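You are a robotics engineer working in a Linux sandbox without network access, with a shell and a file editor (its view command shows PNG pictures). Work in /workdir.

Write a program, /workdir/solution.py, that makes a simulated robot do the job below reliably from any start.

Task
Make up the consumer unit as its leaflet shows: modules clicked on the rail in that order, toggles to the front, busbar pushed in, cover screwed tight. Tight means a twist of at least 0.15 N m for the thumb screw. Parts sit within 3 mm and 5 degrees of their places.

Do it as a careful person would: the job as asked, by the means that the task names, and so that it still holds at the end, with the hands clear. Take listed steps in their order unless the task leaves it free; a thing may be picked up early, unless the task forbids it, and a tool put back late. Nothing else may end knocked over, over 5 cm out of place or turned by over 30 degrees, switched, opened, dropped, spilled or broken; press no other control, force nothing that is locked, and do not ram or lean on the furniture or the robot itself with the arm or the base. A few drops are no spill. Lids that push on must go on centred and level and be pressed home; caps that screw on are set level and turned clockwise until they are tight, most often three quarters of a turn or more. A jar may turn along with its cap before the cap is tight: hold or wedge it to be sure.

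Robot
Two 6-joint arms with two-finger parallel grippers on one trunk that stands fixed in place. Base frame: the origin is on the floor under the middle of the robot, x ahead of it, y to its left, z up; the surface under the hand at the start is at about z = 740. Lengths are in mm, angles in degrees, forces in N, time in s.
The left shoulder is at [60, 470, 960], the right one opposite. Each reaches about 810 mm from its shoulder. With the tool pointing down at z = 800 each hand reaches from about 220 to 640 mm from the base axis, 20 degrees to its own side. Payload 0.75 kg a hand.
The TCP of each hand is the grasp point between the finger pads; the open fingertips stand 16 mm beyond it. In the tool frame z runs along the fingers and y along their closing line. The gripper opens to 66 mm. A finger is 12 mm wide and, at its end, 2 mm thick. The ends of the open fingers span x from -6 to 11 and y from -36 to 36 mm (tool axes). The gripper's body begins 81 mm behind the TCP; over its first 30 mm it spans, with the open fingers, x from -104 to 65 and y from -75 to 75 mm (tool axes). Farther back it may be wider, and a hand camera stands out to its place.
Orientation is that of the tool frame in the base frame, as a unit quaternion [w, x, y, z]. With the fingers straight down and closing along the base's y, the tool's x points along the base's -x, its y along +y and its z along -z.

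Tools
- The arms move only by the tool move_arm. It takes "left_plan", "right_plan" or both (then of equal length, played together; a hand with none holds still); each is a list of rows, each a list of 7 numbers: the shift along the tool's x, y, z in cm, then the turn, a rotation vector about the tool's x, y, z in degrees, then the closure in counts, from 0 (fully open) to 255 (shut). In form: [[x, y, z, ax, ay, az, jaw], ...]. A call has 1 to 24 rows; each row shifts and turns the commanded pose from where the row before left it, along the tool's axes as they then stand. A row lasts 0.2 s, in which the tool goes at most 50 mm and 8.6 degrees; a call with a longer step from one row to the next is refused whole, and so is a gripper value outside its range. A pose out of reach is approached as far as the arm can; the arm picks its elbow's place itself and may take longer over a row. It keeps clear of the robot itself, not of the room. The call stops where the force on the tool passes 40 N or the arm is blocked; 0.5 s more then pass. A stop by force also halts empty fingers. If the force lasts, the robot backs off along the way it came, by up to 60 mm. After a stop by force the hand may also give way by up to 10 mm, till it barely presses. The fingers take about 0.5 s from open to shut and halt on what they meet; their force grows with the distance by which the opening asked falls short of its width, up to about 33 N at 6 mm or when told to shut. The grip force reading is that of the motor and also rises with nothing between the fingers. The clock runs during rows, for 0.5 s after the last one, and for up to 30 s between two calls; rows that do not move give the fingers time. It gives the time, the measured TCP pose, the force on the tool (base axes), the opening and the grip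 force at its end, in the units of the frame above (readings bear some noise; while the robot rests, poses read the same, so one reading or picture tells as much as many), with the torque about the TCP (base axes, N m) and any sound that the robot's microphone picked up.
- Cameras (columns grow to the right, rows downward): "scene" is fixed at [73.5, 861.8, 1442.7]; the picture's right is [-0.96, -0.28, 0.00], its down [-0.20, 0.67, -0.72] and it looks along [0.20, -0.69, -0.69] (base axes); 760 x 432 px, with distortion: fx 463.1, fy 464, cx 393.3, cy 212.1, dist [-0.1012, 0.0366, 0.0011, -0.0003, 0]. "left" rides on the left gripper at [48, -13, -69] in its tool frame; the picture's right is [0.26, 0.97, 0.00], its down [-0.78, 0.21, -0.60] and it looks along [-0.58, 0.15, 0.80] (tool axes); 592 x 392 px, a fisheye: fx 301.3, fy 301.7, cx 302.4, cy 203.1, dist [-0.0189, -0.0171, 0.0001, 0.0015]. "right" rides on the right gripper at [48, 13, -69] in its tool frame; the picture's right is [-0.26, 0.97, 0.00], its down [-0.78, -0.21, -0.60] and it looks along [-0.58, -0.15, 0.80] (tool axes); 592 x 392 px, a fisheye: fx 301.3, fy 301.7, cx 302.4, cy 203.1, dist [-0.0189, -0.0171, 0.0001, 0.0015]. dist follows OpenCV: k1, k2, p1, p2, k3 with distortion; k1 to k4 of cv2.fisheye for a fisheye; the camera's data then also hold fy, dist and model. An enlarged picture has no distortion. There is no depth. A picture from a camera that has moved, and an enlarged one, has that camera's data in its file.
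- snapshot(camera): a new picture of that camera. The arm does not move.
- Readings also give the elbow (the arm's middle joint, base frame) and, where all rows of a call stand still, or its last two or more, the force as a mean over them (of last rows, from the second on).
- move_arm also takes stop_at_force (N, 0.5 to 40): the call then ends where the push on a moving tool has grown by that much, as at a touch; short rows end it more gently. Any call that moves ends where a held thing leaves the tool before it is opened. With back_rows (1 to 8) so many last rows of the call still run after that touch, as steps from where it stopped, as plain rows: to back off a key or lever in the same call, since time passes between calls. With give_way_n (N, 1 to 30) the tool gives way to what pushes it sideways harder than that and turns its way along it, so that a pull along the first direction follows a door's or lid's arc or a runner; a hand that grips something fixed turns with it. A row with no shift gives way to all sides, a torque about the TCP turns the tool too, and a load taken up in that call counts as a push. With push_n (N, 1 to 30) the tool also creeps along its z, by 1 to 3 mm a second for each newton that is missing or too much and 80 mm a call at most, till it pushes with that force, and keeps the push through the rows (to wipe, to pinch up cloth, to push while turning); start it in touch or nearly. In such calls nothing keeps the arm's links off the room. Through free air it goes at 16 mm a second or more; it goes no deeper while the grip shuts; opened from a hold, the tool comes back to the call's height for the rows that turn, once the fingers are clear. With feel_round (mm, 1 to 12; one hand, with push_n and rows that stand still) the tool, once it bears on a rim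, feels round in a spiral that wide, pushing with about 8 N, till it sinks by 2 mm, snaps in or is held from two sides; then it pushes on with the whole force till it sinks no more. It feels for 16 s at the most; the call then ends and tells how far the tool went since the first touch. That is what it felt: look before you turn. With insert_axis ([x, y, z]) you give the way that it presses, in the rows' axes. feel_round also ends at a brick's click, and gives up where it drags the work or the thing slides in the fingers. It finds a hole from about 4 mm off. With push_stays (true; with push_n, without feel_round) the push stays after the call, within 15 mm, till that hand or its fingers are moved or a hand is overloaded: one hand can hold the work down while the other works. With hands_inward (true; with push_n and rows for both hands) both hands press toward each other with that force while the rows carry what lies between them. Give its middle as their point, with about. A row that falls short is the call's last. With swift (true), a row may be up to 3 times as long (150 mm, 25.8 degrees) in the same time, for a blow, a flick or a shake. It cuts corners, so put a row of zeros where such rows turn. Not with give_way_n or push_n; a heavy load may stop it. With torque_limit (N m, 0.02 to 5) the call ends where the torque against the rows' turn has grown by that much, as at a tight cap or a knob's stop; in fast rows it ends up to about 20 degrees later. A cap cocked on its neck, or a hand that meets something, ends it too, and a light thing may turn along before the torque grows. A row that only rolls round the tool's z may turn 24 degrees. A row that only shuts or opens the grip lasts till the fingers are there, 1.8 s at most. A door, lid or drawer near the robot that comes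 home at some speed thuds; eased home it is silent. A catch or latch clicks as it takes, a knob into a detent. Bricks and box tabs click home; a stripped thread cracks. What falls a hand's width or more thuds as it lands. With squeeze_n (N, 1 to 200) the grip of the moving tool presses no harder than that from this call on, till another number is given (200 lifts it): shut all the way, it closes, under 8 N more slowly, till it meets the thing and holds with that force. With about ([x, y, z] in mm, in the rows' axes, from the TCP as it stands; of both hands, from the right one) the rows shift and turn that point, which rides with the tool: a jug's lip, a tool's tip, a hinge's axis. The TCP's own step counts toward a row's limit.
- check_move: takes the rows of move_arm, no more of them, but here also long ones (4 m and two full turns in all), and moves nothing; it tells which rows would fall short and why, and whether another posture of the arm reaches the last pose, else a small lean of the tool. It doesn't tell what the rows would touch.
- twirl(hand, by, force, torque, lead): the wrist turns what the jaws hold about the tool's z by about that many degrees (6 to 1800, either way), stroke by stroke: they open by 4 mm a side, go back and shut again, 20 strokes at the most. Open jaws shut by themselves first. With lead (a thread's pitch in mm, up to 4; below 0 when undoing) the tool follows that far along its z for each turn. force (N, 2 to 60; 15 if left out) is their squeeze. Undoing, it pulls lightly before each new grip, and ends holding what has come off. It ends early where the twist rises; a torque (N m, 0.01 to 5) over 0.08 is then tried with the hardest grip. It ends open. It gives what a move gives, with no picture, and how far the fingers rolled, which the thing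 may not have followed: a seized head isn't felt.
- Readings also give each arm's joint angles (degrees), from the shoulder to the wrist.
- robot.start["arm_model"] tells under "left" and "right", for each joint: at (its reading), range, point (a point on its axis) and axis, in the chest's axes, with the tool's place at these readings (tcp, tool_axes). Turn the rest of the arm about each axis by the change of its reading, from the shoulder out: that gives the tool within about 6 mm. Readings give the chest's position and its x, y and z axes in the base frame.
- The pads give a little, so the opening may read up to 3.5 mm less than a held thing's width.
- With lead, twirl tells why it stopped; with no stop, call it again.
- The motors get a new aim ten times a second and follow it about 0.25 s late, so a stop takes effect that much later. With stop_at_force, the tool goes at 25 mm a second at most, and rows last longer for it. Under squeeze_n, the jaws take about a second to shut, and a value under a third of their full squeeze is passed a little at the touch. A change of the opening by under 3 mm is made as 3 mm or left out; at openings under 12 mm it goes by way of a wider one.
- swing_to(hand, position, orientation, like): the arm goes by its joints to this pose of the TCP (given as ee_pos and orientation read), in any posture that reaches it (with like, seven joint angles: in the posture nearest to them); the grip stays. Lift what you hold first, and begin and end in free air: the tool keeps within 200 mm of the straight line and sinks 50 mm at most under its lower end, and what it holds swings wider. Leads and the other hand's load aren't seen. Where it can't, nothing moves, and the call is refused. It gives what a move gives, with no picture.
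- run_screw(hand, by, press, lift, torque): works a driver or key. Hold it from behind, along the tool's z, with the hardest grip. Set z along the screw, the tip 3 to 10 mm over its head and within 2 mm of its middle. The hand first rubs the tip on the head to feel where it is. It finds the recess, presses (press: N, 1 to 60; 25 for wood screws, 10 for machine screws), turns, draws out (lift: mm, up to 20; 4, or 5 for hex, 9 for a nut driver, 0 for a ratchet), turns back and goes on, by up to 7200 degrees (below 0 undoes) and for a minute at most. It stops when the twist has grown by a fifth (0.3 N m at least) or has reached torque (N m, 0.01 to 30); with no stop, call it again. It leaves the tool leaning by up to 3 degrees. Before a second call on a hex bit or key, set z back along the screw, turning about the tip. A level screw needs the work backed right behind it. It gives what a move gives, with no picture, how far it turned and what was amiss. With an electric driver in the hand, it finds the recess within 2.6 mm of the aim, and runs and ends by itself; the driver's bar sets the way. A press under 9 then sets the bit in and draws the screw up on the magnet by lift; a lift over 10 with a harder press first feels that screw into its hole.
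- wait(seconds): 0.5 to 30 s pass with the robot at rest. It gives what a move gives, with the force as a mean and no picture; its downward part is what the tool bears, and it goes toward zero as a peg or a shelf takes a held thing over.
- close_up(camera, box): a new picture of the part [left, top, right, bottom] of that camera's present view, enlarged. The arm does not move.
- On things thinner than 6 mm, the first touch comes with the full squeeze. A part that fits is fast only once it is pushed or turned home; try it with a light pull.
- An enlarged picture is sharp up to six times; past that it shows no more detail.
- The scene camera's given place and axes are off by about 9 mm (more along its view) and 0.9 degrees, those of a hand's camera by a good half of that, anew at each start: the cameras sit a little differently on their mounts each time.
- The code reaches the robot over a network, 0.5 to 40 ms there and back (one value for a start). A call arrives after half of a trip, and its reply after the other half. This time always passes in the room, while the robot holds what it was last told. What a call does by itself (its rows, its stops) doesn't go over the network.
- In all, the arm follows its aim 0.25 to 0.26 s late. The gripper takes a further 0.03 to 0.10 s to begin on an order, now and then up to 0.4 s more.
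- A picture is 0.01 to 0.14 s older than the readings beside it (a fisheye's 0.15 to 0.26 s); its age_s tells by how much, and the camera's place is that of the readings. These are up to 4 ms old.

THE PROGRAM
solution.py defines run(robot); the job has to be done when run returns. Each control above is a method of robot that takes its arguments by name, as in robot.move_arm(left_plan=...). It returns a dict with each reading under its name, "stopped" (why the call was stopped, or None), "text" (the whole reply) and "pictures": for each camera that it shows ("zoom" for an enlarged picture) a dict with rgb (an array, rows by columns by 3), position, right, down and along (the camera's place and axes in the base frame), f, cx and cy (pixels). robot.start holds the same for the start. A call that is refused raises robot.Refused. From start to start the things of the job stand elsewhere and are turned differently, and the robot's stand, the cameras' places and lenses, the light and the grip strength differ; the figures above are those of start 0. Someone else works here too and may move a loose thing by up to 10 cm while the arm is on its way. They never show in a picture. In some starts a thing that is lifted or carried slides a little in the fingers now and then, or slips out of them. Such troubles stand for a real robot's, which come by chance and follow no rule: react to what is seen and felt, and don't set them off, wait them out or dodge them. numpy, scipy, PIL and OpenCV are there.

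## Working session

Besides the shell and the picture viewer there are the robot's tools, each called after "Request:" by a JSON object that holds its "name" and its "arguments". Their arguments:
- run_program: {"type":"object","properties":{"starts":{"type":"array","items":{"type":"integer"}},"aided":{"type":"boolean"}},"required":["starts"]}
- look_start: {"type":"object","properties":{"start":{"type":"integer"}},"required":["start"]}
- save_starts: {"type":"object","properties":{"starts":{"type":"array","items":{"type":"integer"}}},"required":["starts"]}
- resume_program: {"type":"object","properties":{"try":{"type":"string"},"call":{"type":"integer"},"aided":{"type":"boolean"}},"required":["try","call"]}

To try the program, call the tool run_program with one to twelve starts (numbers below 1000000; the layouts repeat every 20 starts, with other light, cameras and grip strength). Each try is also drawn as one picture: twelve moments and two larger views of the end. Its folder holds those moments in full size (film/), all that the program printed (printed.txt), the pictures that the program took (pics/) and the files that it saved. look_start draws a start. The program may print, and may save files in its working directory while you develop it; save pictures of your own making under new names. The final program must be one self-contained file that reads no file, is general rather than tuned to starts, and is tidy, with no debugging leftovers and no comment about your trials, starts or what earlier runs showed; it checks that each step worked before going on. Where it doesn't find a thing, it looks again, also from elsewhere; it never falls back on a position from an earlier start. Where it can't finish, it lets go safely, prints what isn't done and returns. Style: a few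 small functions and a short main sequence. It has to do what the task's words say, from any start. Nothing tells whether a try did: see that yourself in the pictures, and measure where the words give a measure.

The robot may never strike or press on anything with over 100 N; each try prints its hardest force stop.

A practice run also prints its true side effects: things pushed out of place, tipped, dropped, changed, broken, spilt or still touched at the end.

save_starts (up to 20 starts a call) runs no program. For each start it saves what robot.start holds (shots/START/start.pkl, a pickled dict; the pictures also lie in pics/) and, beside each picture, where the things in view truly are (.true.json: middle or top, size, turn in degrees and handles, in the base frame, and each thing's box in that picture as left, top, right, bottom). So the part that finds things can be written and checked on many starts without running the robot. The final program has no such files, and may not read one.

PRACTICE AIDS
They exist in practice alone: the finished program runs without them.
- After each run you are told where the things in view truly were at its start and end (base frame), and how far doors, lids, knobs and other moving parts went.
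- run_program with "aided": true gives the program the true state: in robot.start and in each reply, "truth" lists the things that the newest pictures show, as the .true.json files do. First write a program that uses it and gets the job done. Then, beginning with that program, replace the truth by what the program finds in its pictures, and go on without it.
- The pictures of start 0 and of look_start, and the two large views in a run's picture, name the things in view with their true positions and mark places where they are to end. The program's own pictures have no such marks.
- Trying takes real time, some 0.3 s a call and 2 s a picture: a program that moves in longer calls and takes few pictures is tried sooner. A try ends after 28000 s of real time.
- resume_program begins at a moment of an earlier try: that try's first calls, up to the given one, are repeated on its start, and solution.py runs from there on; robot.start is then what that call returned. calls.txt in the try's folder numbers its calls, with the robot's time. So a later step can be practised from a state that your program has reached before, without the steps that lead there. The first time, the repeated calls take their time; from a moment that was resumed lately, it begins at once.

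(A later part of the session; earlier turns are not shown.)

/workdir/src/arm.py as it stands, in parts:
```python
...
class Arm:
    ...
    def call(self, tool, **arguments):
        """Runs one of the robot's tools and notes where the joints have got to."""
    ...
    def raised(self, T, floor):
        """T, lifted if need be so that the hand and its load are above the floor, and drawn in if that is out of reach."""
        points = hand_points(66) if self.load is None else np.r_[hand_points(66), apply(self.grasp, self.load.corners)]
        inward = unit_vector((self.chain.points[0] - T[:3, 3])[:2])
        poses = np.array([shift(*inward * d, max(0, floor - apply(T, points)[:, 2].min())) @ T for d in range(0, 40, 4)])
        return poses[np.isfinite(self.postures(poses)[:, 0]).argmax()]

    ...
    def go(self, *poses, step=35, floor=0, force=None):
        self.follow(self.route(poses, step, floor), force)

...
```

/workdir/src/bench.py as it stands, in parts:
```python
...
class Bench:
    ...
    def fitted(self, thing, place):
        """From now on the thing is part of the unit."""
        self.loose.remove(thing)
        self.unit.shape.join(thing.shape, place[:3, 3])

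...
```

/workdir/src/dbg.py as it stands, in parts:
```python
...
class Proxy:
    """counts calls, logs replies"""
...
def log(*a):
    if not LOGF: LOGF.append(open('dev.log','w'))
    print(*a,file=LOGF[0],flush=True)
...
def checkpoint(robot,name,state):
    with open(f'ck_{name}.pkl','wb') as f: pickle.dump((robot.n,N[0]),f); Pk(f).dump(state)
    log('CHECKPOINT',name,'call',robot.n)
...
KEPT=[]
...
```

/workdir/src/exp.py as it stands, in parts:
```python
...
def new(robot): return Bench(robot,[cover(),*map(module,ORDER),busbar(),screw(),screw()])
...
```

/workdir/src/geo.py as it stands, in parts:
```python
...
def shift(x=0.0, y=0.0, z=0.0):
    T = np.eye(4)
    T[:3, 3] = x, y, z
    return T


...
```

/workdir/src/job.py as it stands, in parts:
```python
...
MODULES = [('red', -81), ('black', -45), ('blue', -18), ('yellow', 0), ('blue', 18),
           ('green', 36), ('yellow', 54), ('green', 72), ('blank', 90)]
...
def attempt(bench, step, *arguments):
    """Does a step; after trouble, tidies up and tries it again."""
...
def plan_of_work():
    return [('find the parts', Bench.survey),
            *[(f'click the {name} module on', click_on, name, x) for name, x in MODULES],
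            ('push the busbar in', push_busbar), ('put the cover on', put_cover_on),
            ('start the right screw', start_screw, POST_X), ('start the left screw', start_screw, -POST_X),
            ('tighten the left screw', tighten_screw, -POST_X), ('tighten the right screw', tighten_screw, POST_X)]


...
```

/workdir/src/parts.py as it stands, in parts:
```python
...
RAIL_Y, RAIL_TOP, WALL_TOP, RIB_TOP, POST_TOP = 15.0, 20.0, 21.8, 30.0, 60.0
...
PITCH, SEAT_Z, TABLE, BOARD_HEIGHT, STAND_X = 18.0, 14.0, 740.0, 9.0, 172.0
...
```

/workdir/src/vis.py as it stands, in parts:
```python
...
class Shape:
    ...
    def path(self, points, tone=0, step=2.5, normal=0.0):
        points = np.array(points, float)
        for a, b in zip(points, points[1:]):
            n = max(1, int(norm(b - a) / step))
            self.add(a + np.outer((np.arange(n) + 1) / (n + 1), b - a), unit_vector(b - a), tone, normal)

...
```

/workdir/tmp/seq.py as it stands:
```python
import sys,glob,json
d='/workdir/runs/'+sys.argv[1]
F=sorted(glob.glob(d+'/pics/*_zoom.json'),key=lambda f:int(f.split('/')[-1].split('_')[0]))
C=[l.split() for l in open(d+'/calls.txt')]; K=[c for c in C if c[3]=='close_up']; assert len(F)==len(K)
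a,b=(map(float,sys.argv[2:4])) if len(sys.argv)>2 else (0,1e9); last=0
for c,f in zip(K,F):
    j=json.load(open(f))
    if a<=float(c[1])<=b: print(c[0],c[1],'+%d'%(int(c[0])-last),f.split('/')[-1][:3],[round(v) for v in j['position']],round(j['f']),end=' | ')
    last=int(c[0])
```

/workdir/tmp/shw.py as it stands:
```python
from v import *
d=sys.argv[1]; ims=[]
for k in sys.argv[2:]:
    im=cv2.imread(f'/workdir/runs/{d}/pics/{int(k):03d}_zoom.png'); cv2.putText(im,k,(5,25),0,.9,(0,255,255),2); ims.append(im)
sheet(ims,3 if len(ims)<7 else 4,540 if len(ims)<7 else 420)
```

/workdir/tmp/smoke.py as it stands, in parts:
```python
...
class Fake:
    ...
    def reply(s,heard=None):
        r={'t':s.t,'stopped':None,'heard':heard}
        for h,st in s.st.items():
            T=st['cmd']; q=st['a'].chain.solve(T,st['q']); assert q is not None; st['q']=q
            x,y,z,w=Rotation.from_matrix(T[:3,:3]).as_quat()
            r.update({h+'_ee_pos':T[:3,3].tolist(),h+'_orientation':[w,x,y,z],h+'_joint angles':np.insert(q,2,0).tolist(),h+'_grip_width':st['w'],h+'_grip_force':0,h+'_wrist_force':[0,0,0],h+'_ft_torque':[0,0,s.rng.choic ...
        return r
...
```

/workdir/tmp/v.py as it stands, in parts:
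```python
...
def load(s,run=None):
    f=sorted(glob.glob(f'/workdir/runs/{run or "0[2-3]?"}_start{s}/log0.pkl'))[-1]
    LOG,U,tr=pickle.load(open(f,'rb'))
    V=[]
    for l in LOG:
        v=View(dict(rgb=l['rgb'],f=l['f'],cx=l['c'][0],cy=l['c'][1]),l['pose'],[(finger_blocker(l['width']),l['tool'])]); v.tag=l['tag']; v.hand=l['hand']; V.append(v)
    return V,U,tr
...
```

```bash
cd /workdir/src; cat calib.py dbg.py exp.py; cd ../tmp; cat v.py; python3 seq.py 043_start116 600 820; echo; python3 seq.py 043_start119 560 800
```

```text
from arm import *


# ---------------------------------------------------------------- calibration

def measure_fingers(arm):
    """Finds where the camera truly sits on the hand, from the fingers' edges."""
    sights = []
    for width in 25, 66:
        arm.grip(width)
        view = arm.picture([150, 90, 450, 390])
        view.pose, view.blockers = arm.read_mount, []
        sights.append((view, finger_shape(arm.width)))
    spread = 7, 5, 8, 0.4, 0.4, 0.4
    T, score = fit(sights, best_fit(*sights[0], np.eye(4), spread, tries=200)[0], np.diag(spread), anchor=np.eye(4))
    arm.mount = inv(T) @ arm.read_mount
    return score


def outlooks(arm, target, height, rng):
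    """Random tool poses, with their joint angles, that see the target from about that height, clear of the fingers."""
    ray = arm.mount[:3, :3] @ unit_vector(np.array([0, -0.33, 1]))
    for far in np.linspace(0, 1, 1500):
        eye = target + rng.uniform(-1, 1, 3) * [110 + 100 * far, 90 + 600 * far, 35 + 50 * far] + [0, 0, height + 50 * far]
        T = down((0, 0, 0), rng.uniform(-110, 110))
        T = swing(T[:3, :3] @ ray, unit_vector(target - eye)) @ T
        T[:3, 3] = eye - apply(T, arm.mount[:3, 3])
        near = norm(T[:3, 3] - 200 * T[:3, 2] - arm.chain.points[1]) < 575
        q = arm.postures(T) if near and T[2, 2] < 0.6 * far - 0.8 and 240 < T[0, 3] < 480 else np.zeros(6)
        if q[2] > 35 and q[4] > 25 and abs(q[3]) < 70 and abs(q[5]) < 110:
            yield T, q


def varied_outlooks(arm, target, rng):
    """Five outlooks with postures as unlike as can be, in an order of short ways."""
    found = list(islice(outlooks(arm, target, 290, rng), 30))
    chosen = found[:1]
    while len(chosen) < min(5, len(found)):
        chosen.append(max(found, key=lambda a: min(norm((a[1] - b[1]) * [1, 1, 1, 1, 1, 0.6]) for b in chosen)))
    return [T for T, q in sorted(chosen, key=lambda a: a[1][5] * np.sign(-arm.q[5]))]


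def overview(arm, target, rng):
    """Goes to a handy outlook and takes a wide picture of the target; gives a list that is empty where there is none."""
    found = list(islice(outlooks(arm, target, 360, rng), 12))
    if found:
        arm.go(min(found, key=lambda a: norm(a[1] - arm.q) + 0.5 * norm((a[0] @ arm.mount)[:2, 3] - target[:2]))[0])
    return [arm.picture([130, 0, 470, 260]) for _ in found[:1]]


def solve_offsets(arms, T):
    """Sets the arms' joint offsets so that all their sightings agree on one level pose near T; the
    second arm's, made from afar, count less. Gives that pose and the worst miss."""
    spread = np.r_[np.tile(np.r_[1.5, 1, 1, 2.5, 2.5, 4, [0.7] * 3, [0.25] * 3], 2), 50, 50, 8, 10]

    def misses(x):
        for arm, own in zip(arms, x[:24].reshape(2, 12)):
            arm.offset, arm.flange = own[:6], nudge(np.eye(4), own[6:])
        level = nudge(T, np.r_[x[24:27], 0, 0, x[27]])
        gaps = [gap(level, arm.pose_at(q) @ S) / doubt for arm, doubt in zip(arms, (1, 1.5)) for q, S in arm.sightings]
        return level, np.array(gaps) / [0.7, 0.7, 0.7, 0.2, 0.2, 0.2]

    x = least_squares(lambda x: np.r_[misses(x)[1].ravel(), x / spread], np.zeros(28)).x
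    level, miss = misses(x)
    return level, np.abs(miss).max()
"""development hooks: logging of moves and overlays of fits"""
import pickle,time,os,sys,json
import vis,arm
from arm import *
np.set_printoptions(precision=2,suppress=True,linewidth=220)
N=[0]; cv2.setNumThreads(0)
def draw(view,items,others=(),scale=1):
    im=np.ascontiguousarray((255*(view.rgb[:,:,::-1]/255.)**.8).astype(np.uint8))
    for shape,T in items:
        m=edge_marks(view,shape,T,[o for o in list(items)+list(others) if o[1] is not T],3)
        if not len(m[0]): continue
        w=edge_rows(view,T,m,0.9)[:,1]
        for p,ww in zip(view.project(apply(T,m[0])),w): cv2.circle(im,(int(round(p[0]*16)),int(round(p[1]*16))),16,(0,255,0) if ww>.4 else (255,0,255),-1,cv2.LINE_AA,4)
    return im
def show(view,items,tag='',others=()):
    N[0]+=1; os.makedirs('ov',exist_ok=True)
    cv2.imwrite(f'ov/{N[0]:03d}_{tag}.jpg',draw(view,items,others),[1,88]); return N[0]
def truth(robot,name,k=0):
    t=[t for t in robot.start['truth'] if t['name']==name][k]
    return shift(*t['centre'][:2],t['foot_top_z'][0])@turn(z=t['yaw'])
def pv(T): return np.r_[T[:3,3],rotvec(T@turn(z=-yaw_of(T)))[:2],yaw_of(T)]
class Cap(Exception): pass
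class Proxy:
    """counts calls, logs replies"""
    def __init__(s,robot,n=0): s.r=robot; s.n=n; s.cap=1e9; s.start=robot.start; s.Refused=robot.Refused; s.f=open('calls.log','w'); s.g=open('truth.log','w')
    def __getattr__(s,name):
        def f(**kw):
            t=time.time(); r=getattr(s.r,name)(**kw); s.n+=1
            if name=='close_up' and r.get('truth'): s.truth=r['truth']; print(json.dumps([s.n,N[0],r['truth']]),file=s.g,flush=True)
            if name not in('close_up','snapshot','check_move'):
                h=kw.get('hand') or ('left' if 'left_plan' in kw else 'right' if 'right_plan' in kw else 'left')
                extra={k:v for k,v in r.items() if not k.startswith(('left','right','chest','stopped in','stops so')) and k not in('t','text','pictures','truth') and v}
                opts={k:(len(v) if k.endswith('plan') else v) for k,v in kw.items()}
                print(s.n,r['t'],name,opts,r[h+'_ee_pos'],'F',r[h+'_wrist_force'],'M',r[h+'_ft_torque'],'w',r[h+'_grip_width'],r[h+'_grip_force'],extra or '',file=s.f,flush=True)
                if r['t']>s.cap: s.cap=1e9; raise Cap()
            return r
        return f
LOGF=[]
def log(*a):
    if not LOGF: LOGF.append(open('dev.log','w'))
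    print(*a,file=LOGF[0],flush=True)
class Pk(pickle.Pickler):
    def persistent_id(s,o): return 'robot' if isinstance(o,Proxy) else None
def checkpoint(robot,name,state):
    with open(f'ck_{name}.pkl','wb') as f: pickle.dump((robot.n,N[0]),f); Pk(f).dump(state)
    log('CHECKPOINT',name,'call',robot.n)
def restore(robot,path):
    class U(pickle.Unpickler):
        def persistent_load(s,p): return robot
    with open(path,'rb') as f:
        robot.n,N[0]=pickle.load(f); return U(f).load()
def pic(path):
    import json
    j=json.load(open(path+'.json')); j['rgb']=cv2.imread(path+'.png')[:,:,::-1]
    return View(j,camera_pose(j))
def parfit(views,make,par,names,Ts,spread,rounds=3,step=.4):
    """coordinate search on shape parameters; one pose per view"""
    par=dict(par)
    def sc(p):
        sh=make(**p); out=[fit([(v,sh)],T,spread,(5,3)) for v,T in zip(views,Ts)]
        return np.mean([o[1] for o in out]),[o[0] for o in out]
    best,Ts=sc(par)
    for r in range(rounds):
        for n in names:
            for d in (step,-step,3*step,-3*step):
                while True:
                    p=dict(par); p[n]+=d; s,T2=sc(p)
                    if s>best+1e-4: best,par,Ts=s,p,T2
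                    else: break
        step/=2
    return par,best,Ts
KEPT=[]
def keep(tag,a,v):
    KEPT.append(dict(tag=tag,hand=a.hand,pose=v.pose,tool=a.pose,width=a.width,rgb=v.rgb,f=v.f,c=v.centre)); return len(KEPT)
from dbg import *
from job import *
ORDER=[n for n,x in MODULES]
def new(robot): return Bench(robot,[cover(),*map(module,ORDER),busbar(),screw(),screw()])
def refresh(b):
    for t in b.loose:
        n=busbar() if t.name=='busbar' else cover() if t.name=='cover' else screw() if t.name=='screw' else module(t.name)
        t.__dict__.update({k:v for k,v in n.__dict__.items() if k not in('pose','lost','let_go_at')}); t.__dict__.setdefault('let_go_at',None)
    b.__dict__.setdefault('shunned',[]); b.__dict__.setdefault('rail',-.8); b.__dict__.setdefault('screws',{}); b.__dict__.setdefault('posts',{})
    for a in b.arms: a.__dict__.setdefault('sightings',[0]*5)
    return b
def work(robot,ck=None,last=99,leaf=False,cap=1900):
    """runs the job from the start or from a checkpoint file (named by the steps done)"""
    robot=Proxy(robot); robot.cap=robot.start['t']+cap; first=int(ck.split('_')[-1][:-4]) if ck else 0
    b=refresh(restore(robot,'/workdir/runs/'+ck)) if ck else new(robot)
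    try:
        for i,(what,*step) in list(enumerate(plan_of_work()))[first:last]:
            log('STEP',i,what); attempt(b,*step); checkpoint(robot,str(i+1),b)
            if KEPT: pickle.dump((KEPT,b.unit.pose,robot.start.get('truth')),open(f'log{i}.pkl','wb')); KEPT.clear()
        log('DONE',b.working.reply['t'],'cpu',time.process_time())
    except Trouble as e:
        print('NOT DONE',what,e); log('FAILED',what)
    except Cap:
        print('CAP',what); log('CAP',what); return
    finally:
        if KEPT: pickle.dump((KEPT,b.unit.pose,robot.start.get('truth')),open('log99.pkl','wb'))
    if last==99: clear_away(b)
import sys; sys.path.insert(0,'/workdir/src')
from dbg import *
import glob
def load(s,run=None):
    f=sorted(glob.glob(f'/workdir/runs/{run or "0[2-3]?"}_start{s}/log0.pkl'))[-1]
    LOG,U,tr=pickle.load(open(f,'rb'))
    V=[]
    for l in LOG:
        v=View(dict(rgb=l['rgb'],f=l['f'],cx=l['c'][0],cy=l['c'][1]),l['pose'],[(finger_blocker(l['width']),l['tool'])]); v.tag=l['tag']; v.hand=l['hand']; V.append(v)
    return V,U,tr
def sheet(ims,cols,size,out='/workdir/tmp/a.png'):
    T=[]
    for im in ims:
        k=size/max(im.shape[:2]); im=cv2.resize(im,None,fx=k,fy=k,interpolation=cv2.INTER_AREA); t=np.zeros((size,size,3),np.uint8); t[:im.shape[0],:im.shape[1]]=im[:size,:size]; T.append(t)
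    while len(T)%cols: T.append(T[0]*0)
    cv2.imwrite(out,np.vstack([np.hstack(T[i:i+cols]) for i in range(0,len(T),cols)]))
341 602.1 +11 383 [398, 381, 929] 544 | 343 603.5 +2 385 [399, 382, 908] 542 | 348 609.9 +5 390 [397, 384, 982] 421 | 350 615.4 +2 392 [323, 29, 984] 309 | 352 617.9 +2 394 [325, 31, 928] 309 | 355 621.6 +3 397 [324, 36, 913] 309 | 362 633.6 +7 404 [151, -106, 929] 540 | 364 636.8 +2 407 [150, -105, 910] 533 | 374 645.9 +10 417 [151, -105, 916] 549 | 384 656.3 +10 427 [150, -105, 912] 532 | 399 670.8 +15 443 [152, -105, 935] 561 | 401 674.1 +2 445 [152, -114, 910] 522 | 409 681.8 +8 453 [150, -111, 1004] 493 | 416 694.9 +7 460 [378, 439, 1132] 364 | 418 697.0 +2 462 [349, 295, 1117] 364 | 420 699.2 +2 464 [394, 155, 1108] 364 | 423 706.9 +3 468 [318, -290, 1094] 364 | 425 708.9 +2 470 [247, -220, 1133] 364 | 427 711.0 +2 472 [377, -132, 1099] 364 | 429 713.0 +2 474 [309, -108, 1131] 364 | 431 715.8 +2 476 [375, -64, 1115] 364 | 433 748.3 +2 479 [395, -253, 1125] 364 | 435 750.6 +2 481 [345, -211, 1121] 364 | 437 753.0 +2 483 [357, -201, 1108] 364 | 439 755.1 +2 485 [310, -38, 1080] 364 | 441 757.9 +2 487 [453, -89, 1133] 364 | 444 764.0 +3 490 [259, 427, 1095] 364 | 446 766.5 +2 492 [378, 334, 1130] 364 | 448 768.7 +2 494 [404, 199, 1083] 364 | 
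288 581.1 +2 328 [375, -102, 1139] 364 | 290 583.8 +2 330 [238, -42, 1126] 364 | 293 589.1 +3 333 [251, 582, 1132] 364 | 295 591.3 +2 335 [312, 533, 1106] 364 | 297 594.0 +2 337 [453, 343, 1126] 364 | 299 596.4 +2 339 [380, 154, 1136] 364 | 301 597.7 +2 341 [378, 113, 1112] 364 | 303 599.7 +2 343 [425, 77, 1124] 364 | 305 634.6 +2 346 [407, 680, 1109] 364 | 307 636.8 +2 348 [440, 514, 1107] 364 | 309 639.1 +2 350 [446, 291, 1114] 364 | 311 641.7 +2 352 [319, 104, 1131] 364 | 313 643.5 +2 354 [384, 194, 1130] 364 | 315 645.2 +2 356 [326, 107, 1121] 364 | 318 652.4 +3 359 [414, -175, 1091] 364 | 320 654.8 +2 361 [327, -49, 1161] 364 | 322 655.8 +2 363 [334, -79, 1166] 364 | 328 691.8 +6 370 [331, -96, 1148] 364 | 330 693.8 +2 372 [266, -5, 1096] 364 | 333 699.3 +3 375 [239, 597, 1103] 364 | 335 701.2 +2 377 [336, 561, 1132] 364 | 337 704.0 +2 379 [420, 407, 1092] 364 | 339 706.5 +2 381 [372, 179, 1081] 364 | 341 708.9 +2 383 [302, 105, 1069] 364 | 343 711.1 +2 385 [394, 92, 1126] 364 | 345 746.2 +2 388 [316, 620, 1066] 364 | 347 748.4 +2 390 [368, 559, 1087] 364 | 349 750.5 +2 392 [419, 413, 1096] 364 | 351 752.9 +2 394 [486, 267, 1119] 364 | 353 756.4 +2 396 [261, 161, 1078] 364 | 355 759.4 +2 398 [405, 98, 1090] 364 | 358 767.3 +3 401 [382, -169, 1117] 364 | 360 769.2 +2 403 [294, -75, 1119] 364 | 
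```

```bash
cd /workdir/tmp; sed -n 358,416p ../runs/043_start116/calls.txt | cut -c1-200; python3 shw.py 043_start116 404 407 417 427 443 445 453 464 474 476 485 494
```

```text
358 626.9 s move_arm
359 628.2 s move_arm
360 629.6 s move_arm
361 633.6 s move_arm
362 633.6 s close_up
363 636.8 s move_arm
364 636.8 s close_up
365 637.8 s move_arm
366 638.5 s move_arm
367 639.2 s move_arm
368 639.9 s move_arm
369 640.6 s move_arm
370 642.2 s move_arm
371 643.9 s move_arm
372 644.8 s move_arm
373 645.9 s move_arm
374 645.9 s close_up
375 647.9 s move_arm
376 648.6 s move_arm
377 649.4 s move_arm
378 650.1 s move_arm
379 650.8 s move_arm
380 652.3 s move_arm
381 653.8 s move_arm
382 655.2 s move_arm
383 656.3 s move_arm
384 656.3 s close_up
385 657.4 s move_arm
386 658.1 s move_arm
387 658.9 s move_arm
388 659.6 s move_arm
389 660.3 s move_arm
390 661.8 s move_arm
391 663.4 s move_arm
392 664.3 s move_arm
393 665.4 s move_arm
394 666.3 s move_arm
395 667.2 s move_arm
396 668.3 s move_arm
397 669.6 s move_arm
398 670.8 s move_arm
399 670.8 s close_up
400 674.1 s move_arm
401 674.1 s close_up
402 675.2 s move_arm
403 676.0 s move_arm
404 676.7 s move_arm
405 677.4 s move_arm
406 678.1 s move_arm
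407 679.4 s move_arm
408 681.8 s move_arm
409 681.8 s close_up
410 686.5 s move_arm
411 687.4 s move_arm
412 688.3 s move_arm
413 689.8 s move_arm
414 691.1 s move_arm
415 694.9 s move_arm
416 694.9 s close_up
```

View /workdir/tmp/a.png

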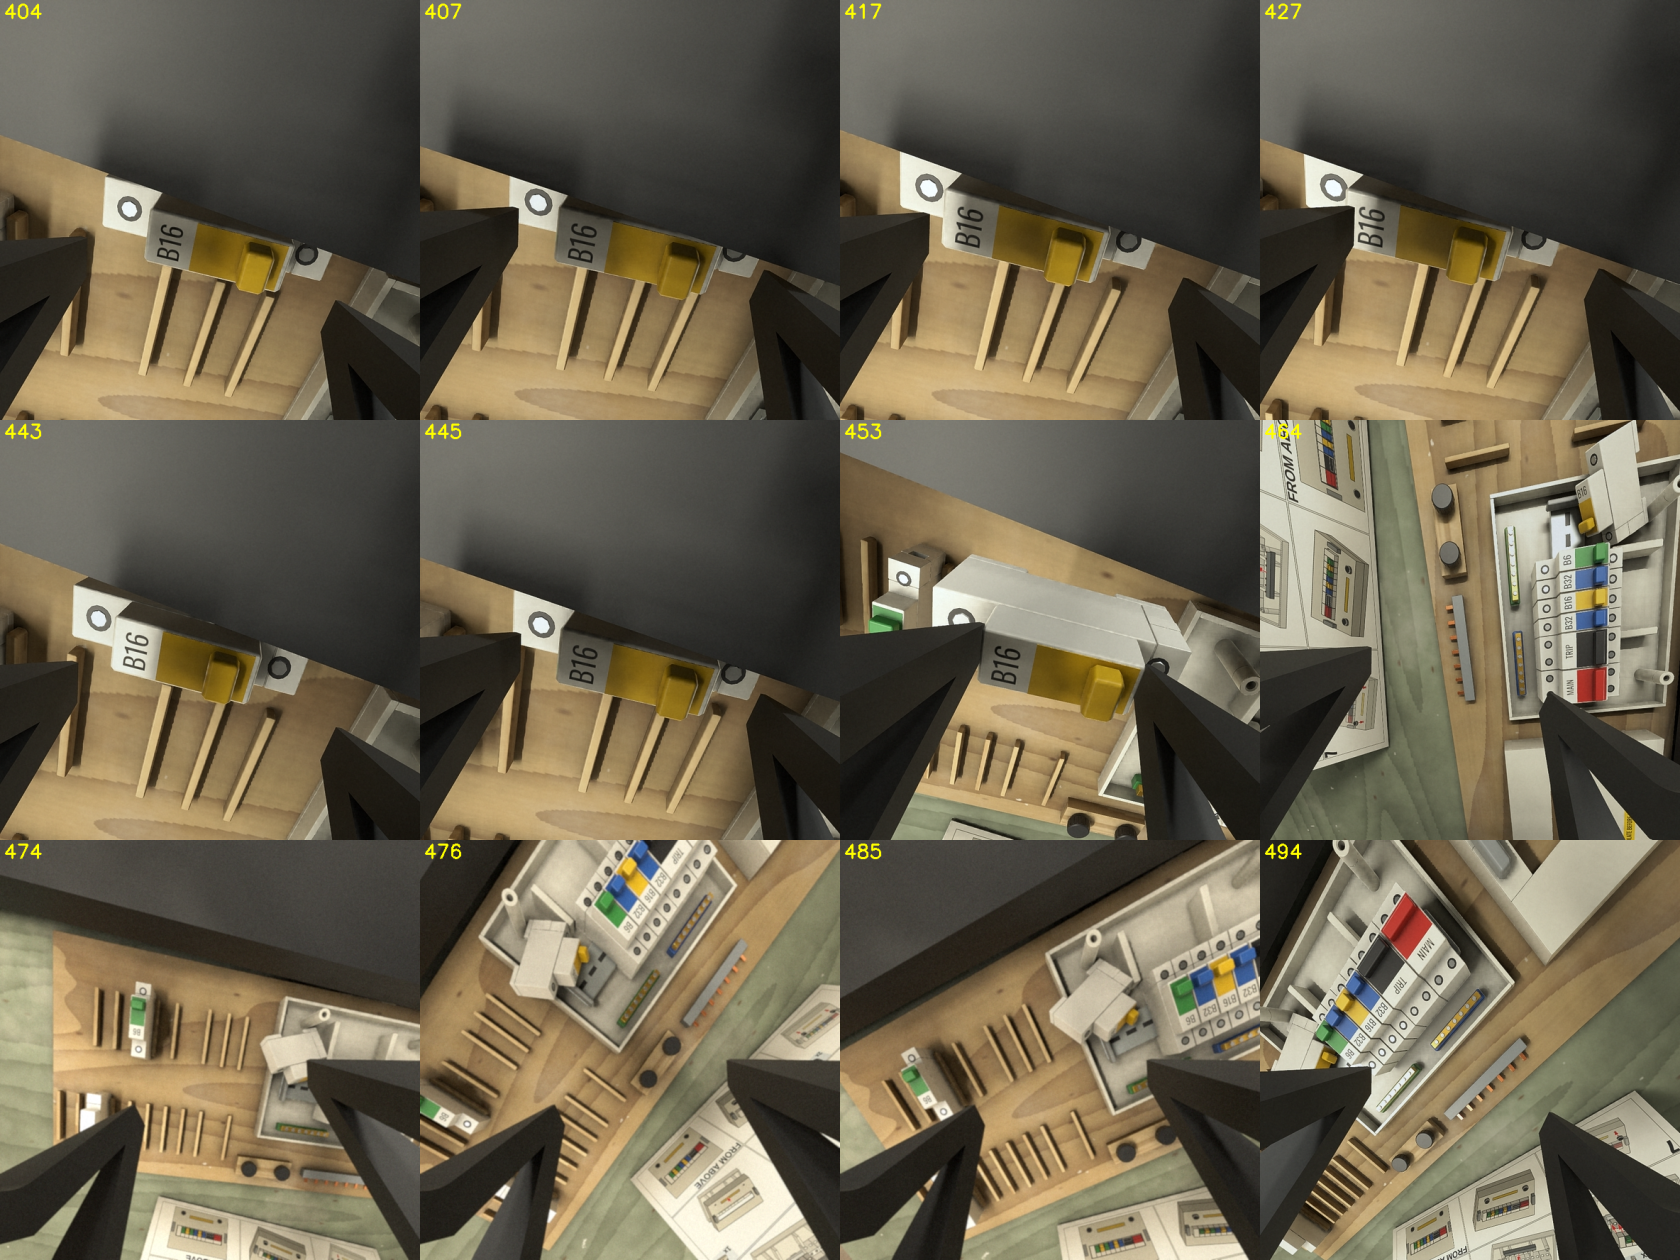

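```bash
cd /workdir/tmp; python3 seq.py 043_start119 470 590; echo; cat ../runs/043_start119/printed.txt | head -20
```

```text
245 480.4 +7 282 [408, 31, 926] 546 | 247 481.8 +2 284 [406, 31, 909] 548 | 252 488.2 +5 289 [405, 31, 979] 423 | 254 491.6 +2 291 [314, 240, 984] 309 | 256 495.5 +2 293 [319, 238, 923] 309 | 259 501.0 +3 297 [318, 245, 910] 309 | 269 515.6 +10 307 [316, 244, 954] 221 | 271 528.1 +2 310 [378, 589, 1074] 364 | 273 530.0 +2 312 [359, 534, 1071] 364 | 275 533.2 +2 314 [414, 356, 1110] 364 | 277 535.0 +2 316 [444, 273, 1090] 364 | 279 537.3 +2 318 [272, 180, 1099] 364 | 281 539.7 +2 320 [361, 94, 1105] 364 | 284 546.8 +3 323 [328, -146, 1105] 364 | 286 548.9 +2 325 [263, -11, 1096] 364 | 288 581.1 +2 328 [375, -102, 1139] 364 | 290 583.8 +2 330 [238, -42, 1126] 364 | 293 589.1 +3 333 [251, 582, 1132] 364 | 
Trouble: the right arm was stopped: stopped in row 7 (right hand): the held thing left the tool; the commanded pose is now the measured one.
Trouble: the yellow part is not where it was.
Trouble: no yellow part was found.
Trouble: no yellow part was found.
Trouble: no yellow part was found.
Trouble: no yellow part was found.
Trouble: no way to grip the yellow part was found.
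Trouble: no yellow part was found.
Trouble: no yellow part was found.
Not done: click the yellow module on; click the green module on; click the blank module on; push the busbar in; put the cover on; start the right screw; start the left screw; tighten the left screw; tighten the right screw.
```

```bash
cd /workdir/tmp; python3 seq.py 043_start119 380 480; echo; sed -n 215,270p ../runs/043_start119/calls.txt | tr '\n' ';'; python3 shw.py 043_start119 282 284 289 307 318 320 323 325 328 330 343 363
```

```text
199 409.8 +4 233 [269, 102, 920] 505 | 201 411.2 +2 235 [268, 102, 908] 541 | 206 418.0 +5 240 [269, 101, 982] 427 | 208 421.1 +2 242 [315, 273, 982] 309 | 210 423.7 +2 244 [318, 279, 923] 309 | 213 428.8 +3 248 [318, 284, 908] 309 | 223 445.6 +10 258 [273, -70, 922] 528 | 225 447.0 +2 260 [270, -71, 909] 553 | 231 454.1 +6 267 [271, -72, 984] 432 | 233 458.6 +2 269 [316, 256, 992] 309 | 235 462.4 +2 271 [320, 256, 931] 309 | 238 467.6 +3 274 [318, 262, 917] 309 | 
215 434.0 s move_arm;216 435.3 s move_arm;217 436.6 s move_arm;218 438.0 s move_arm;219 438.9 s move_arm;220 440.2 s move_arm;221 441.5 s move_arm;222 445.5 s move_arm;223 445.6 s close_up;224 447.0 s move_arm;225 447.0 s close_up;226 448.8 s move_arm;227 449.7 s move_arm;228 450.6 s move_arm;229 452.0 s move_arm;230 454.1 s move_arm;231 454.1 s close_up;232 458.6 s move_arm;233 458.6 s close_up;234 462.4 s move_arm;235 462.4 s close_up;236 465.6 s move_arm;237 467.6 s move_arm;238 467.6 s close_up;239 472.5 s move_arm;240 473.8 s move_arm;241 474.7 s move_arm;242 476.1 s move_arm;243 477.4 s move_arm;244 480.4 s move_arm;245 480.4 s close_up;246 481.8 s move_arm;247 481.8 s close_up;248 483.6 s move_arm;249 484.5 s move_arm;250 485.8 s move_arm;251 488.2 s move_arm;252 488.2 s close_up;253 491.6 s move_arm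;254 491.6 s close_up;255 495.5 s move_arm;256 495.5 s close_up;257 499.1 s move_arm;258 501.0 s move_arm;259 501.0 s close_up;260 506.1 s move_arm;261 507.4 s move_arm;262 508.3 s move_arm;263 510.0 s move_arm;264 511.3 s move_arm;265 512.3 s move_arm;266 513.2 s move_arm;267 514.3 s move_arm;268 515.6 s move_arm;269 515.6 s close_up;270 528.1 s move_arm;
```

View /workdir/tmp/a.png

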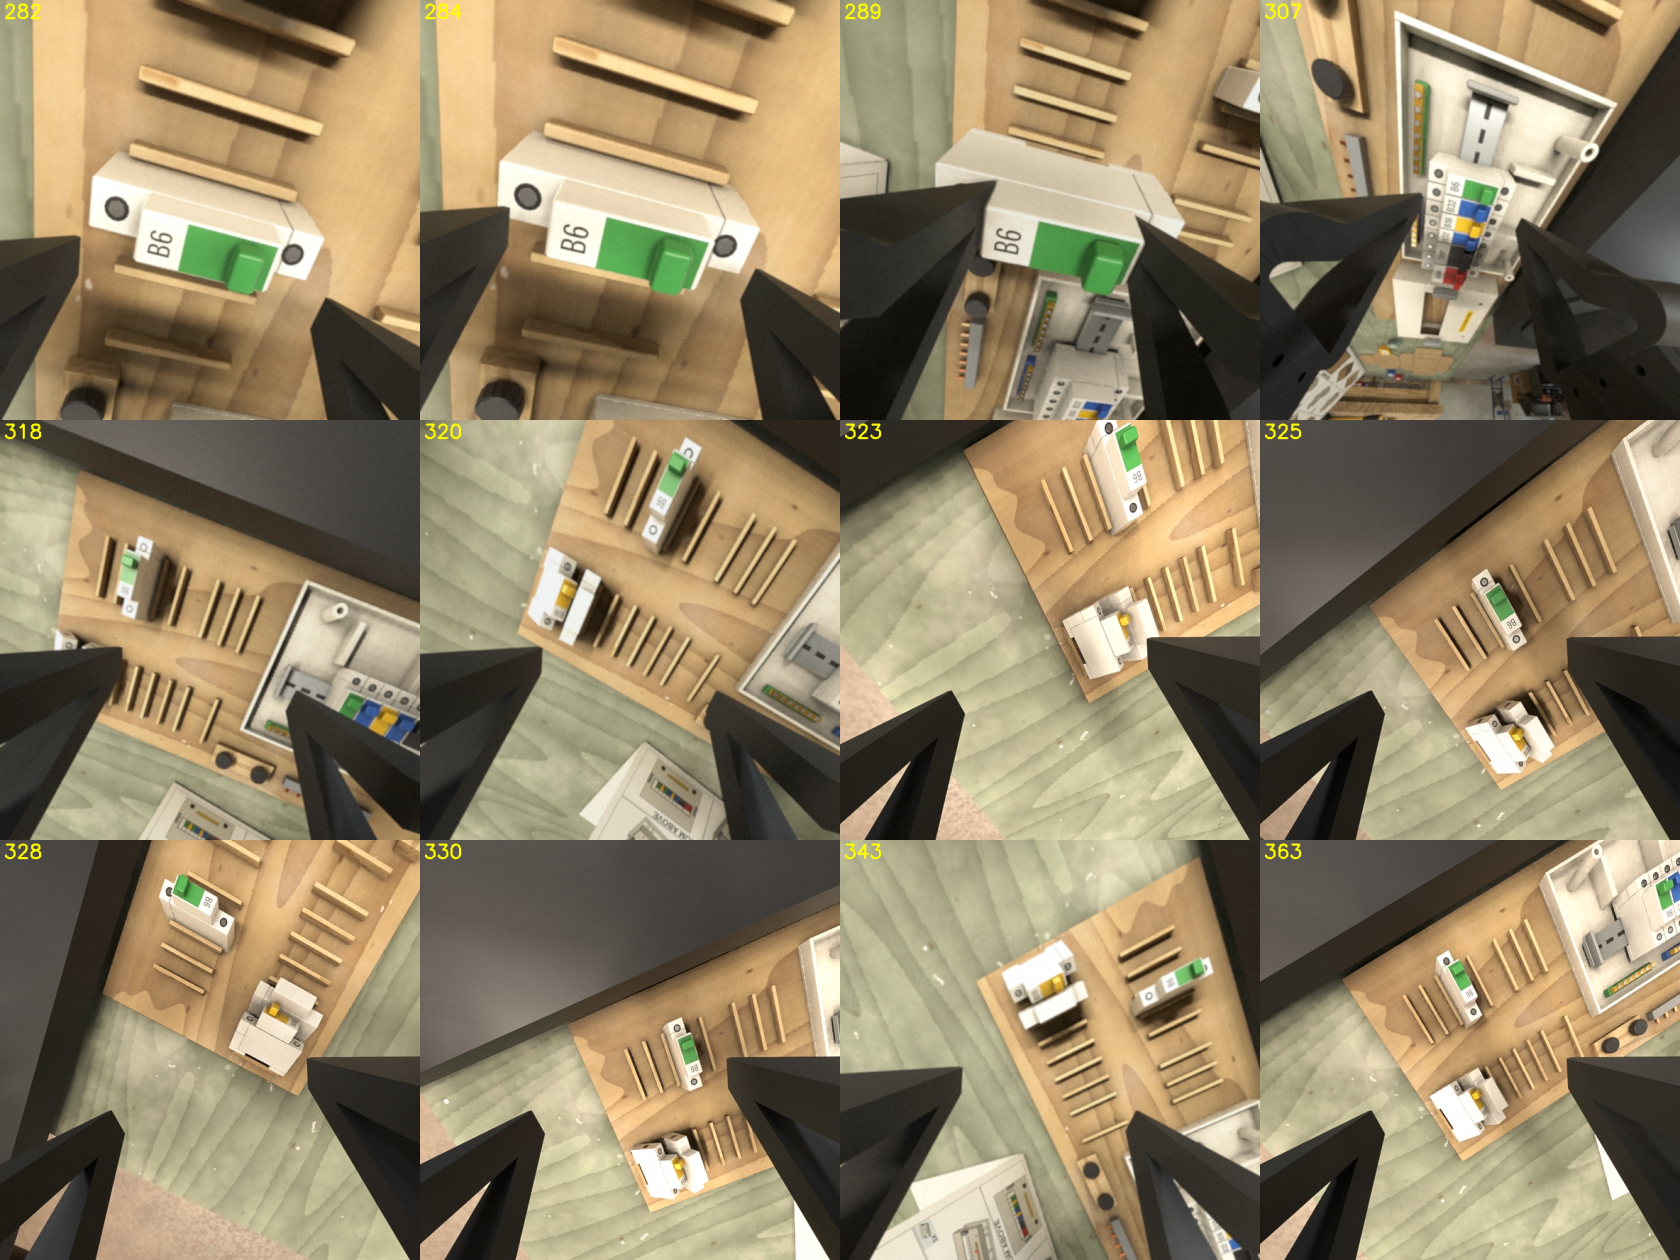

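Request:
{"name": "save_starts", "arguments": {"starts": [116,119,112,113,118]}}

```text
shots/116: start.pkl, pics/000_scene.true.json, pics/000_right.true.json, pics/000_left.true.json
shots/119: start.pkl, pics/000_scene.true.json, pics/000_right.true.json, pics/000_left.true.json
shots/112: start.pkl, pics/000_scene.true.json, pics/000_right.true.json, pics/000_left.true.json
shots/113: start.pkl, pics/000_scene.true.json, pics/000_right.true.json, pics/000_left.true.json
shots/118: start.pkl, pics/000_scene.true.json, pics/000_right.true.json, pics/000_left.true.json
```

```bash
cd /workdir; cat >> src/exp.py <<'E'
def fresh(robot,no,done,last=99,cap=900):
    """resumes a try that has no checkpoints: calibrates anew, with so many modules on the rail"""
    robot=Proxy(robot); robot.cap=robot.start['t']+cap; now=robot.start
    robot.start=pickle.load(open(f'/workdir/shots/{no}/start.pkl','rb'))
    b=new(robot)
    for a in b.arms:
        a.call('wait',seconds=0.5); a.lead=np.zeros(6)
    for a in b.arms: a.go(a.raised(a.pose,960))
    for n,x in MODULES[:done]:
        b.fitted([t for t in b.loose if t.name==n][0],shift(x,RAIL_Y,SEAT_Z))
    steps=list(enumerate(plan_of_work()))
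    try:
        for i,(what,*step) in steps[:1]+steps[1+done:last]:
            log('STEP',i,what); attempt(b,*step); checkpoint(robot,str(max(i,done)+1),b)
            if KEPT: pickle.dump((KEPT,b.unit.pose,getattr(robot,'truth',None)),open(f'log{i}.pkl','wb')); KEPT.clear()
        log('DONE',b.working.reply['t'],'cpu',time.process_time())
    except Trouble as e:
        print('NOT DONE',what,e); log('FAILED',what)
    except Cap:
        print('CAP',what); log('CAP',what)
    finally:
        checkpoint(robot,'end',b)
        if KEPT: pickle.dump((KEPT,b.unit.pose,getattr(robot,'truth',None)),open('log99.pkl','wb'))
E
cat > solution.py <<'E'
import sys; sys.path.insert(0,'/workdir/src')
from exp import *
def run(robot): fresh(robot,119,6,8,330)
E
ls shots | head -80; cat runs/043_start119/calls.txt | sed -n 1,3p
```

```text
0
1
10
11
112
113
116
118
119
12
13
14
15
16
17
18
19
2
3
4
5
6
7
8
9
1 4.8 s move_arm
2 6.1 s move_arm
3 6.1 s close_up
```

Request:
{"name": "resume_program", "arguments": {"try": "043_start119", "call": 268, "aided": true}}

```text
start 119: the program ran to its end; ended at 848 s after 96 calls; force stops 0; side effects: none; picture: runs/045_start119/film.png
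truly, at the start (base frame, mm): consumer unit middle [292.0, 330.0, 779.0], turned -90.0 degrees; comb busbar middle [442.0, 360.0, 756.0], turned -90.0 degrees; unit cover middle [301.0, 615.0, 778.0], turned -90.0 degrees; red main switch middle [398.0, 140.0, 785.0], turned -90.0 degrees; black trip switch middle [263.0, 90.0, 785.0], turned -90.0 degrees; blue breaker middle [399.0, 30.0, 785.0], turned -90.0 degrees; yellow breaker middle [399.0, -65.0, 785.0], turned -90.0 degrees; blue breaker middle [264.0, -20.0, 785.0], turned -90.0 degrees; green breaker middle [398.0, 80.0, 785.0], turned -90.0 degrees; yellow breaker middle [263.0, 150.0, 785.0], turned -90.0 degrees; green breaker middle [264.0, 30.0, 785.0], turned -90.0 degrees; blank module middle [399.0, -20.0, 781.0], turned -90.0 degrees; thumb screw middle [438.0, 255.0, 765.0], turned -90.0 degrees; thumb screw middle [438.0, 202.0, 765.0], turned -90.0 degrees; consumer unit kit board middle [322.0, 330.0, 751.0], turned -90.0 degrees; consumer unit leaflet middle [650.0, 337.0, 873.0], turned -99.0 degrees
truly, at the end (base frame, mm): consumer unit middle [293.0, 330.0, 779.0], turned -90.0 degrees; comb busbar middle [442.0, 361.0, 756.0], turned -90.0 degrees; unit cover middle [301.0, 615.0, 778.0], turned -90.0 degrees; red main switch middle [307.0, 411.0, 799.0], turned -90.0 degrees; black trip switch middle [307.0, 375.0, 799.0], turned -90.0 degrees; blue breaker middle [307.0, 348.0, 799.0], turned -89.0 degrees; yellow breaker middle [398.0, -45.0, 782.0], turned -90.0 degrees; blue breaker middle [308.0, 312.0, 799.0], turned -90.0 degrees; green breaker middle [308.0, 294.0, 799.0], turned -90.0 degrees; yellow breaker middle [308.0, 330.0, 799.0], turned -89.0 degrees; green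 breaker middle [264.0, 30.0, 785.0], turned -90.0 degrees; blank module middle [399.0, -11.0, 782.0], turned -90.0 degrees; thumb screw middle [438.0, 256.0, 765.0], turned -90.0 degrees; thumb screw middle [438.0, 203.0, 765.0], turned -90.0 degrees; consumer unit kit board middle [322.0, 330.0, 751.0], turned -90.0 degrees; consumer unit leaflet middle [650.0, 337.0, 873.0], turned -99.0 degrees
Trouble: no yellow part was found.
CAP click the yellow module on
```

```bash
cd /workdir/runs/045_start119; ls; grep -v "^offsets\|^cal" dev.log | head -80; tail -1 truth.log | python3 -c "
import json,sys
for t in json.loads(sys.stdin.read())[2]: print(t)
"
```

```text
calls.log
calls.txt
ck_7.pkl
ck_end.pkl
dev.log
film
film.png
log0.pkl
log99.pkl
pics
printed.txt
solution.py
truth.log
STEP 0 find the parts
spot 240 0.85 [299.38 317.21 741.22  -3.4   -0.68 -92.12] 1
board [(np.float64(0.75), array([ 1.04, 29.28, -0.03])), (np.float64(0.57), array([-133.16,   29.38,   -0.05])), (np.float64(0.55), array([-104.18,   29.46,   -0.02])), (np.float64(0.74), array([ 0.78, 29.3 , -0.03]))]
found cover 0.8 0.88 [293.48 617.71 747.66   0.     0.   -89.5 ]
found green 0.8 0.80 [259.86  32.03 747.66  -0.    -0.   -89.27]
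found busbar 0.8 0.89 [431.28 364.3  747.66  -0.     0.   -89.46]
found screw 0.8 0.84 [432.12 259.93 749.66   0.    -0.   -15.96]
found screw 0.8 0.83 [432.57 206.31 749.66   0.    -0.   143.66]
found unit 0.72 0.80 [286.76 332.94 747.66   0.     0.   -89.42]
found blank 0.72 0.78 [395.51 -21.5  750.91 -20.13  -0.59 -89.48]
CHECKPOINT 7 call 88
STEP 7 click the yellow module on
TROUBLE no yellow part was found 775.2
CAP click the yellow module on
CHECKPOINT end call 96
{'name': 'consumer unit', 'centre': [293.0, 330.0, 779.0], 'size': [250.0, 190.0, 60.0], 'yaw': -90.0, 'tilt': 0, 'foot_top_z': [749.0, 809.0]}
{'name': 'comb busbar', 'centre': [442.0, 361.0, 756.0], 'size': [130.0, 24.0, 14.0], 'yaw': -90.0, 'tilt': 0, 'foot_top_z': [749.0, 763.0]}
{'name': 'unit cover', 'centre': [301.0, 615.0, 778.0], 'size': [250.0, 190.0, 58.0], 'yaw': -90.0, 'tilt': 0, 'foot_top_z': [749.0, 806.0]}
{'name': 'red main switch', 'centre': [307.0, 411.0, 799.0], 'size': [35.0, 82.0, 73.0], 'yaw': -90.0, 'tilt': 0, 'foot_top_z': [763.0, 836.0]}
{'name': 'black trip switch', 'centre': [307.0, 375.0, 799.0], 'size': [35.0, 82.0, 73.0], 'yaw': -90.0, 'tilt': 0, 'foot_top_z': [763.0, 836.0]}
{'name': 'blue breaker', 'centre': [307.0, 348.0, 799.0], 'size': [17.0, 82.0, 73.0], 'yaw': -89.0, 'tilt': 0, 'foot_top_z': [763.0, 836.0]}
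{'name': 'yellow breaker', 'centre': [398.0, -45.0, 782.0], 'size': [17.0, 82.0, 73.0], 'yaw': -90.0, 'tilt': 47, 'foot_top_z': [751.0, 813.0]}
{'name': 'blue breaker', 'centre': [308.0, 312.0, 799.0], 'size': [17.0, 82.0, 73.0], 'yaw': -90.0, 'tilt': 0, 'foot_top_z': [763.0, 836.0]}
{'name': 'green breaker', 'centre': [308.0, 294.0, 799.0], 'size': [17.0, 82.0, 73.0], 'yaw': -90.0, 'tilt': 0, 'foot_top_z': [763.0, 836.0]}
{'name': 'yellow breaker', 'centre': [308.0, 330.0, 799.0], 'size': [17.0, 82.0, 73.0], 'yaw': -89.0, 'tilt': 0, 'foot_top_z': [763.0, 836.0]}
{'name': 'green breaker', 'centre': [264.0, 30.0, 785.0], 'size': [17.0, 82.0, 73.0], 'yaw': -90.0, 'tilt': 0, 'foot_top_z': [749.0, 821.0]}
{'name': 'blank module', 'centre': [399.0, -11.0, 782.0], 'size': [17.0, 82.0, 64.0], 'yaw': -90.0, 'tilt': 19, 'foot_top_z': [749.0, 815.0]}
{'name': 'thumb screw', 'centre': [438.0, 256.0, 765.0], 'size': [23.0, 23.0, 28.0], 'yaw': -90.0, 'tilt': 0, 'foot_top_z': [751.0, 779.0]}
{'name': 'thumb screw', 'centre': [438.0, 203.0, 765.0], 'size': [23.0, 23.0, 28.0], 'yaw': -90.0, 'tilt': 0, 'foot_top_z': [751.0, 779.0]}
{'name': 'wax tin', 'centre': [430.0, 935.0, 749.0], 'size': [42.0, 42.0, 19.0], 'yaw': -90.0, 'tilt': 0, 'foot_top_z': [740.0, 759.0]}
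{'name': 'consumer unit kit board', 'centre': [322.0, 330.0, 751.0], 'size': [840.0, 300.0, 23.0], 'yaw': -90.0, 'tilt': 0, 'foot_top_z': [740.0, 763.0]}
```

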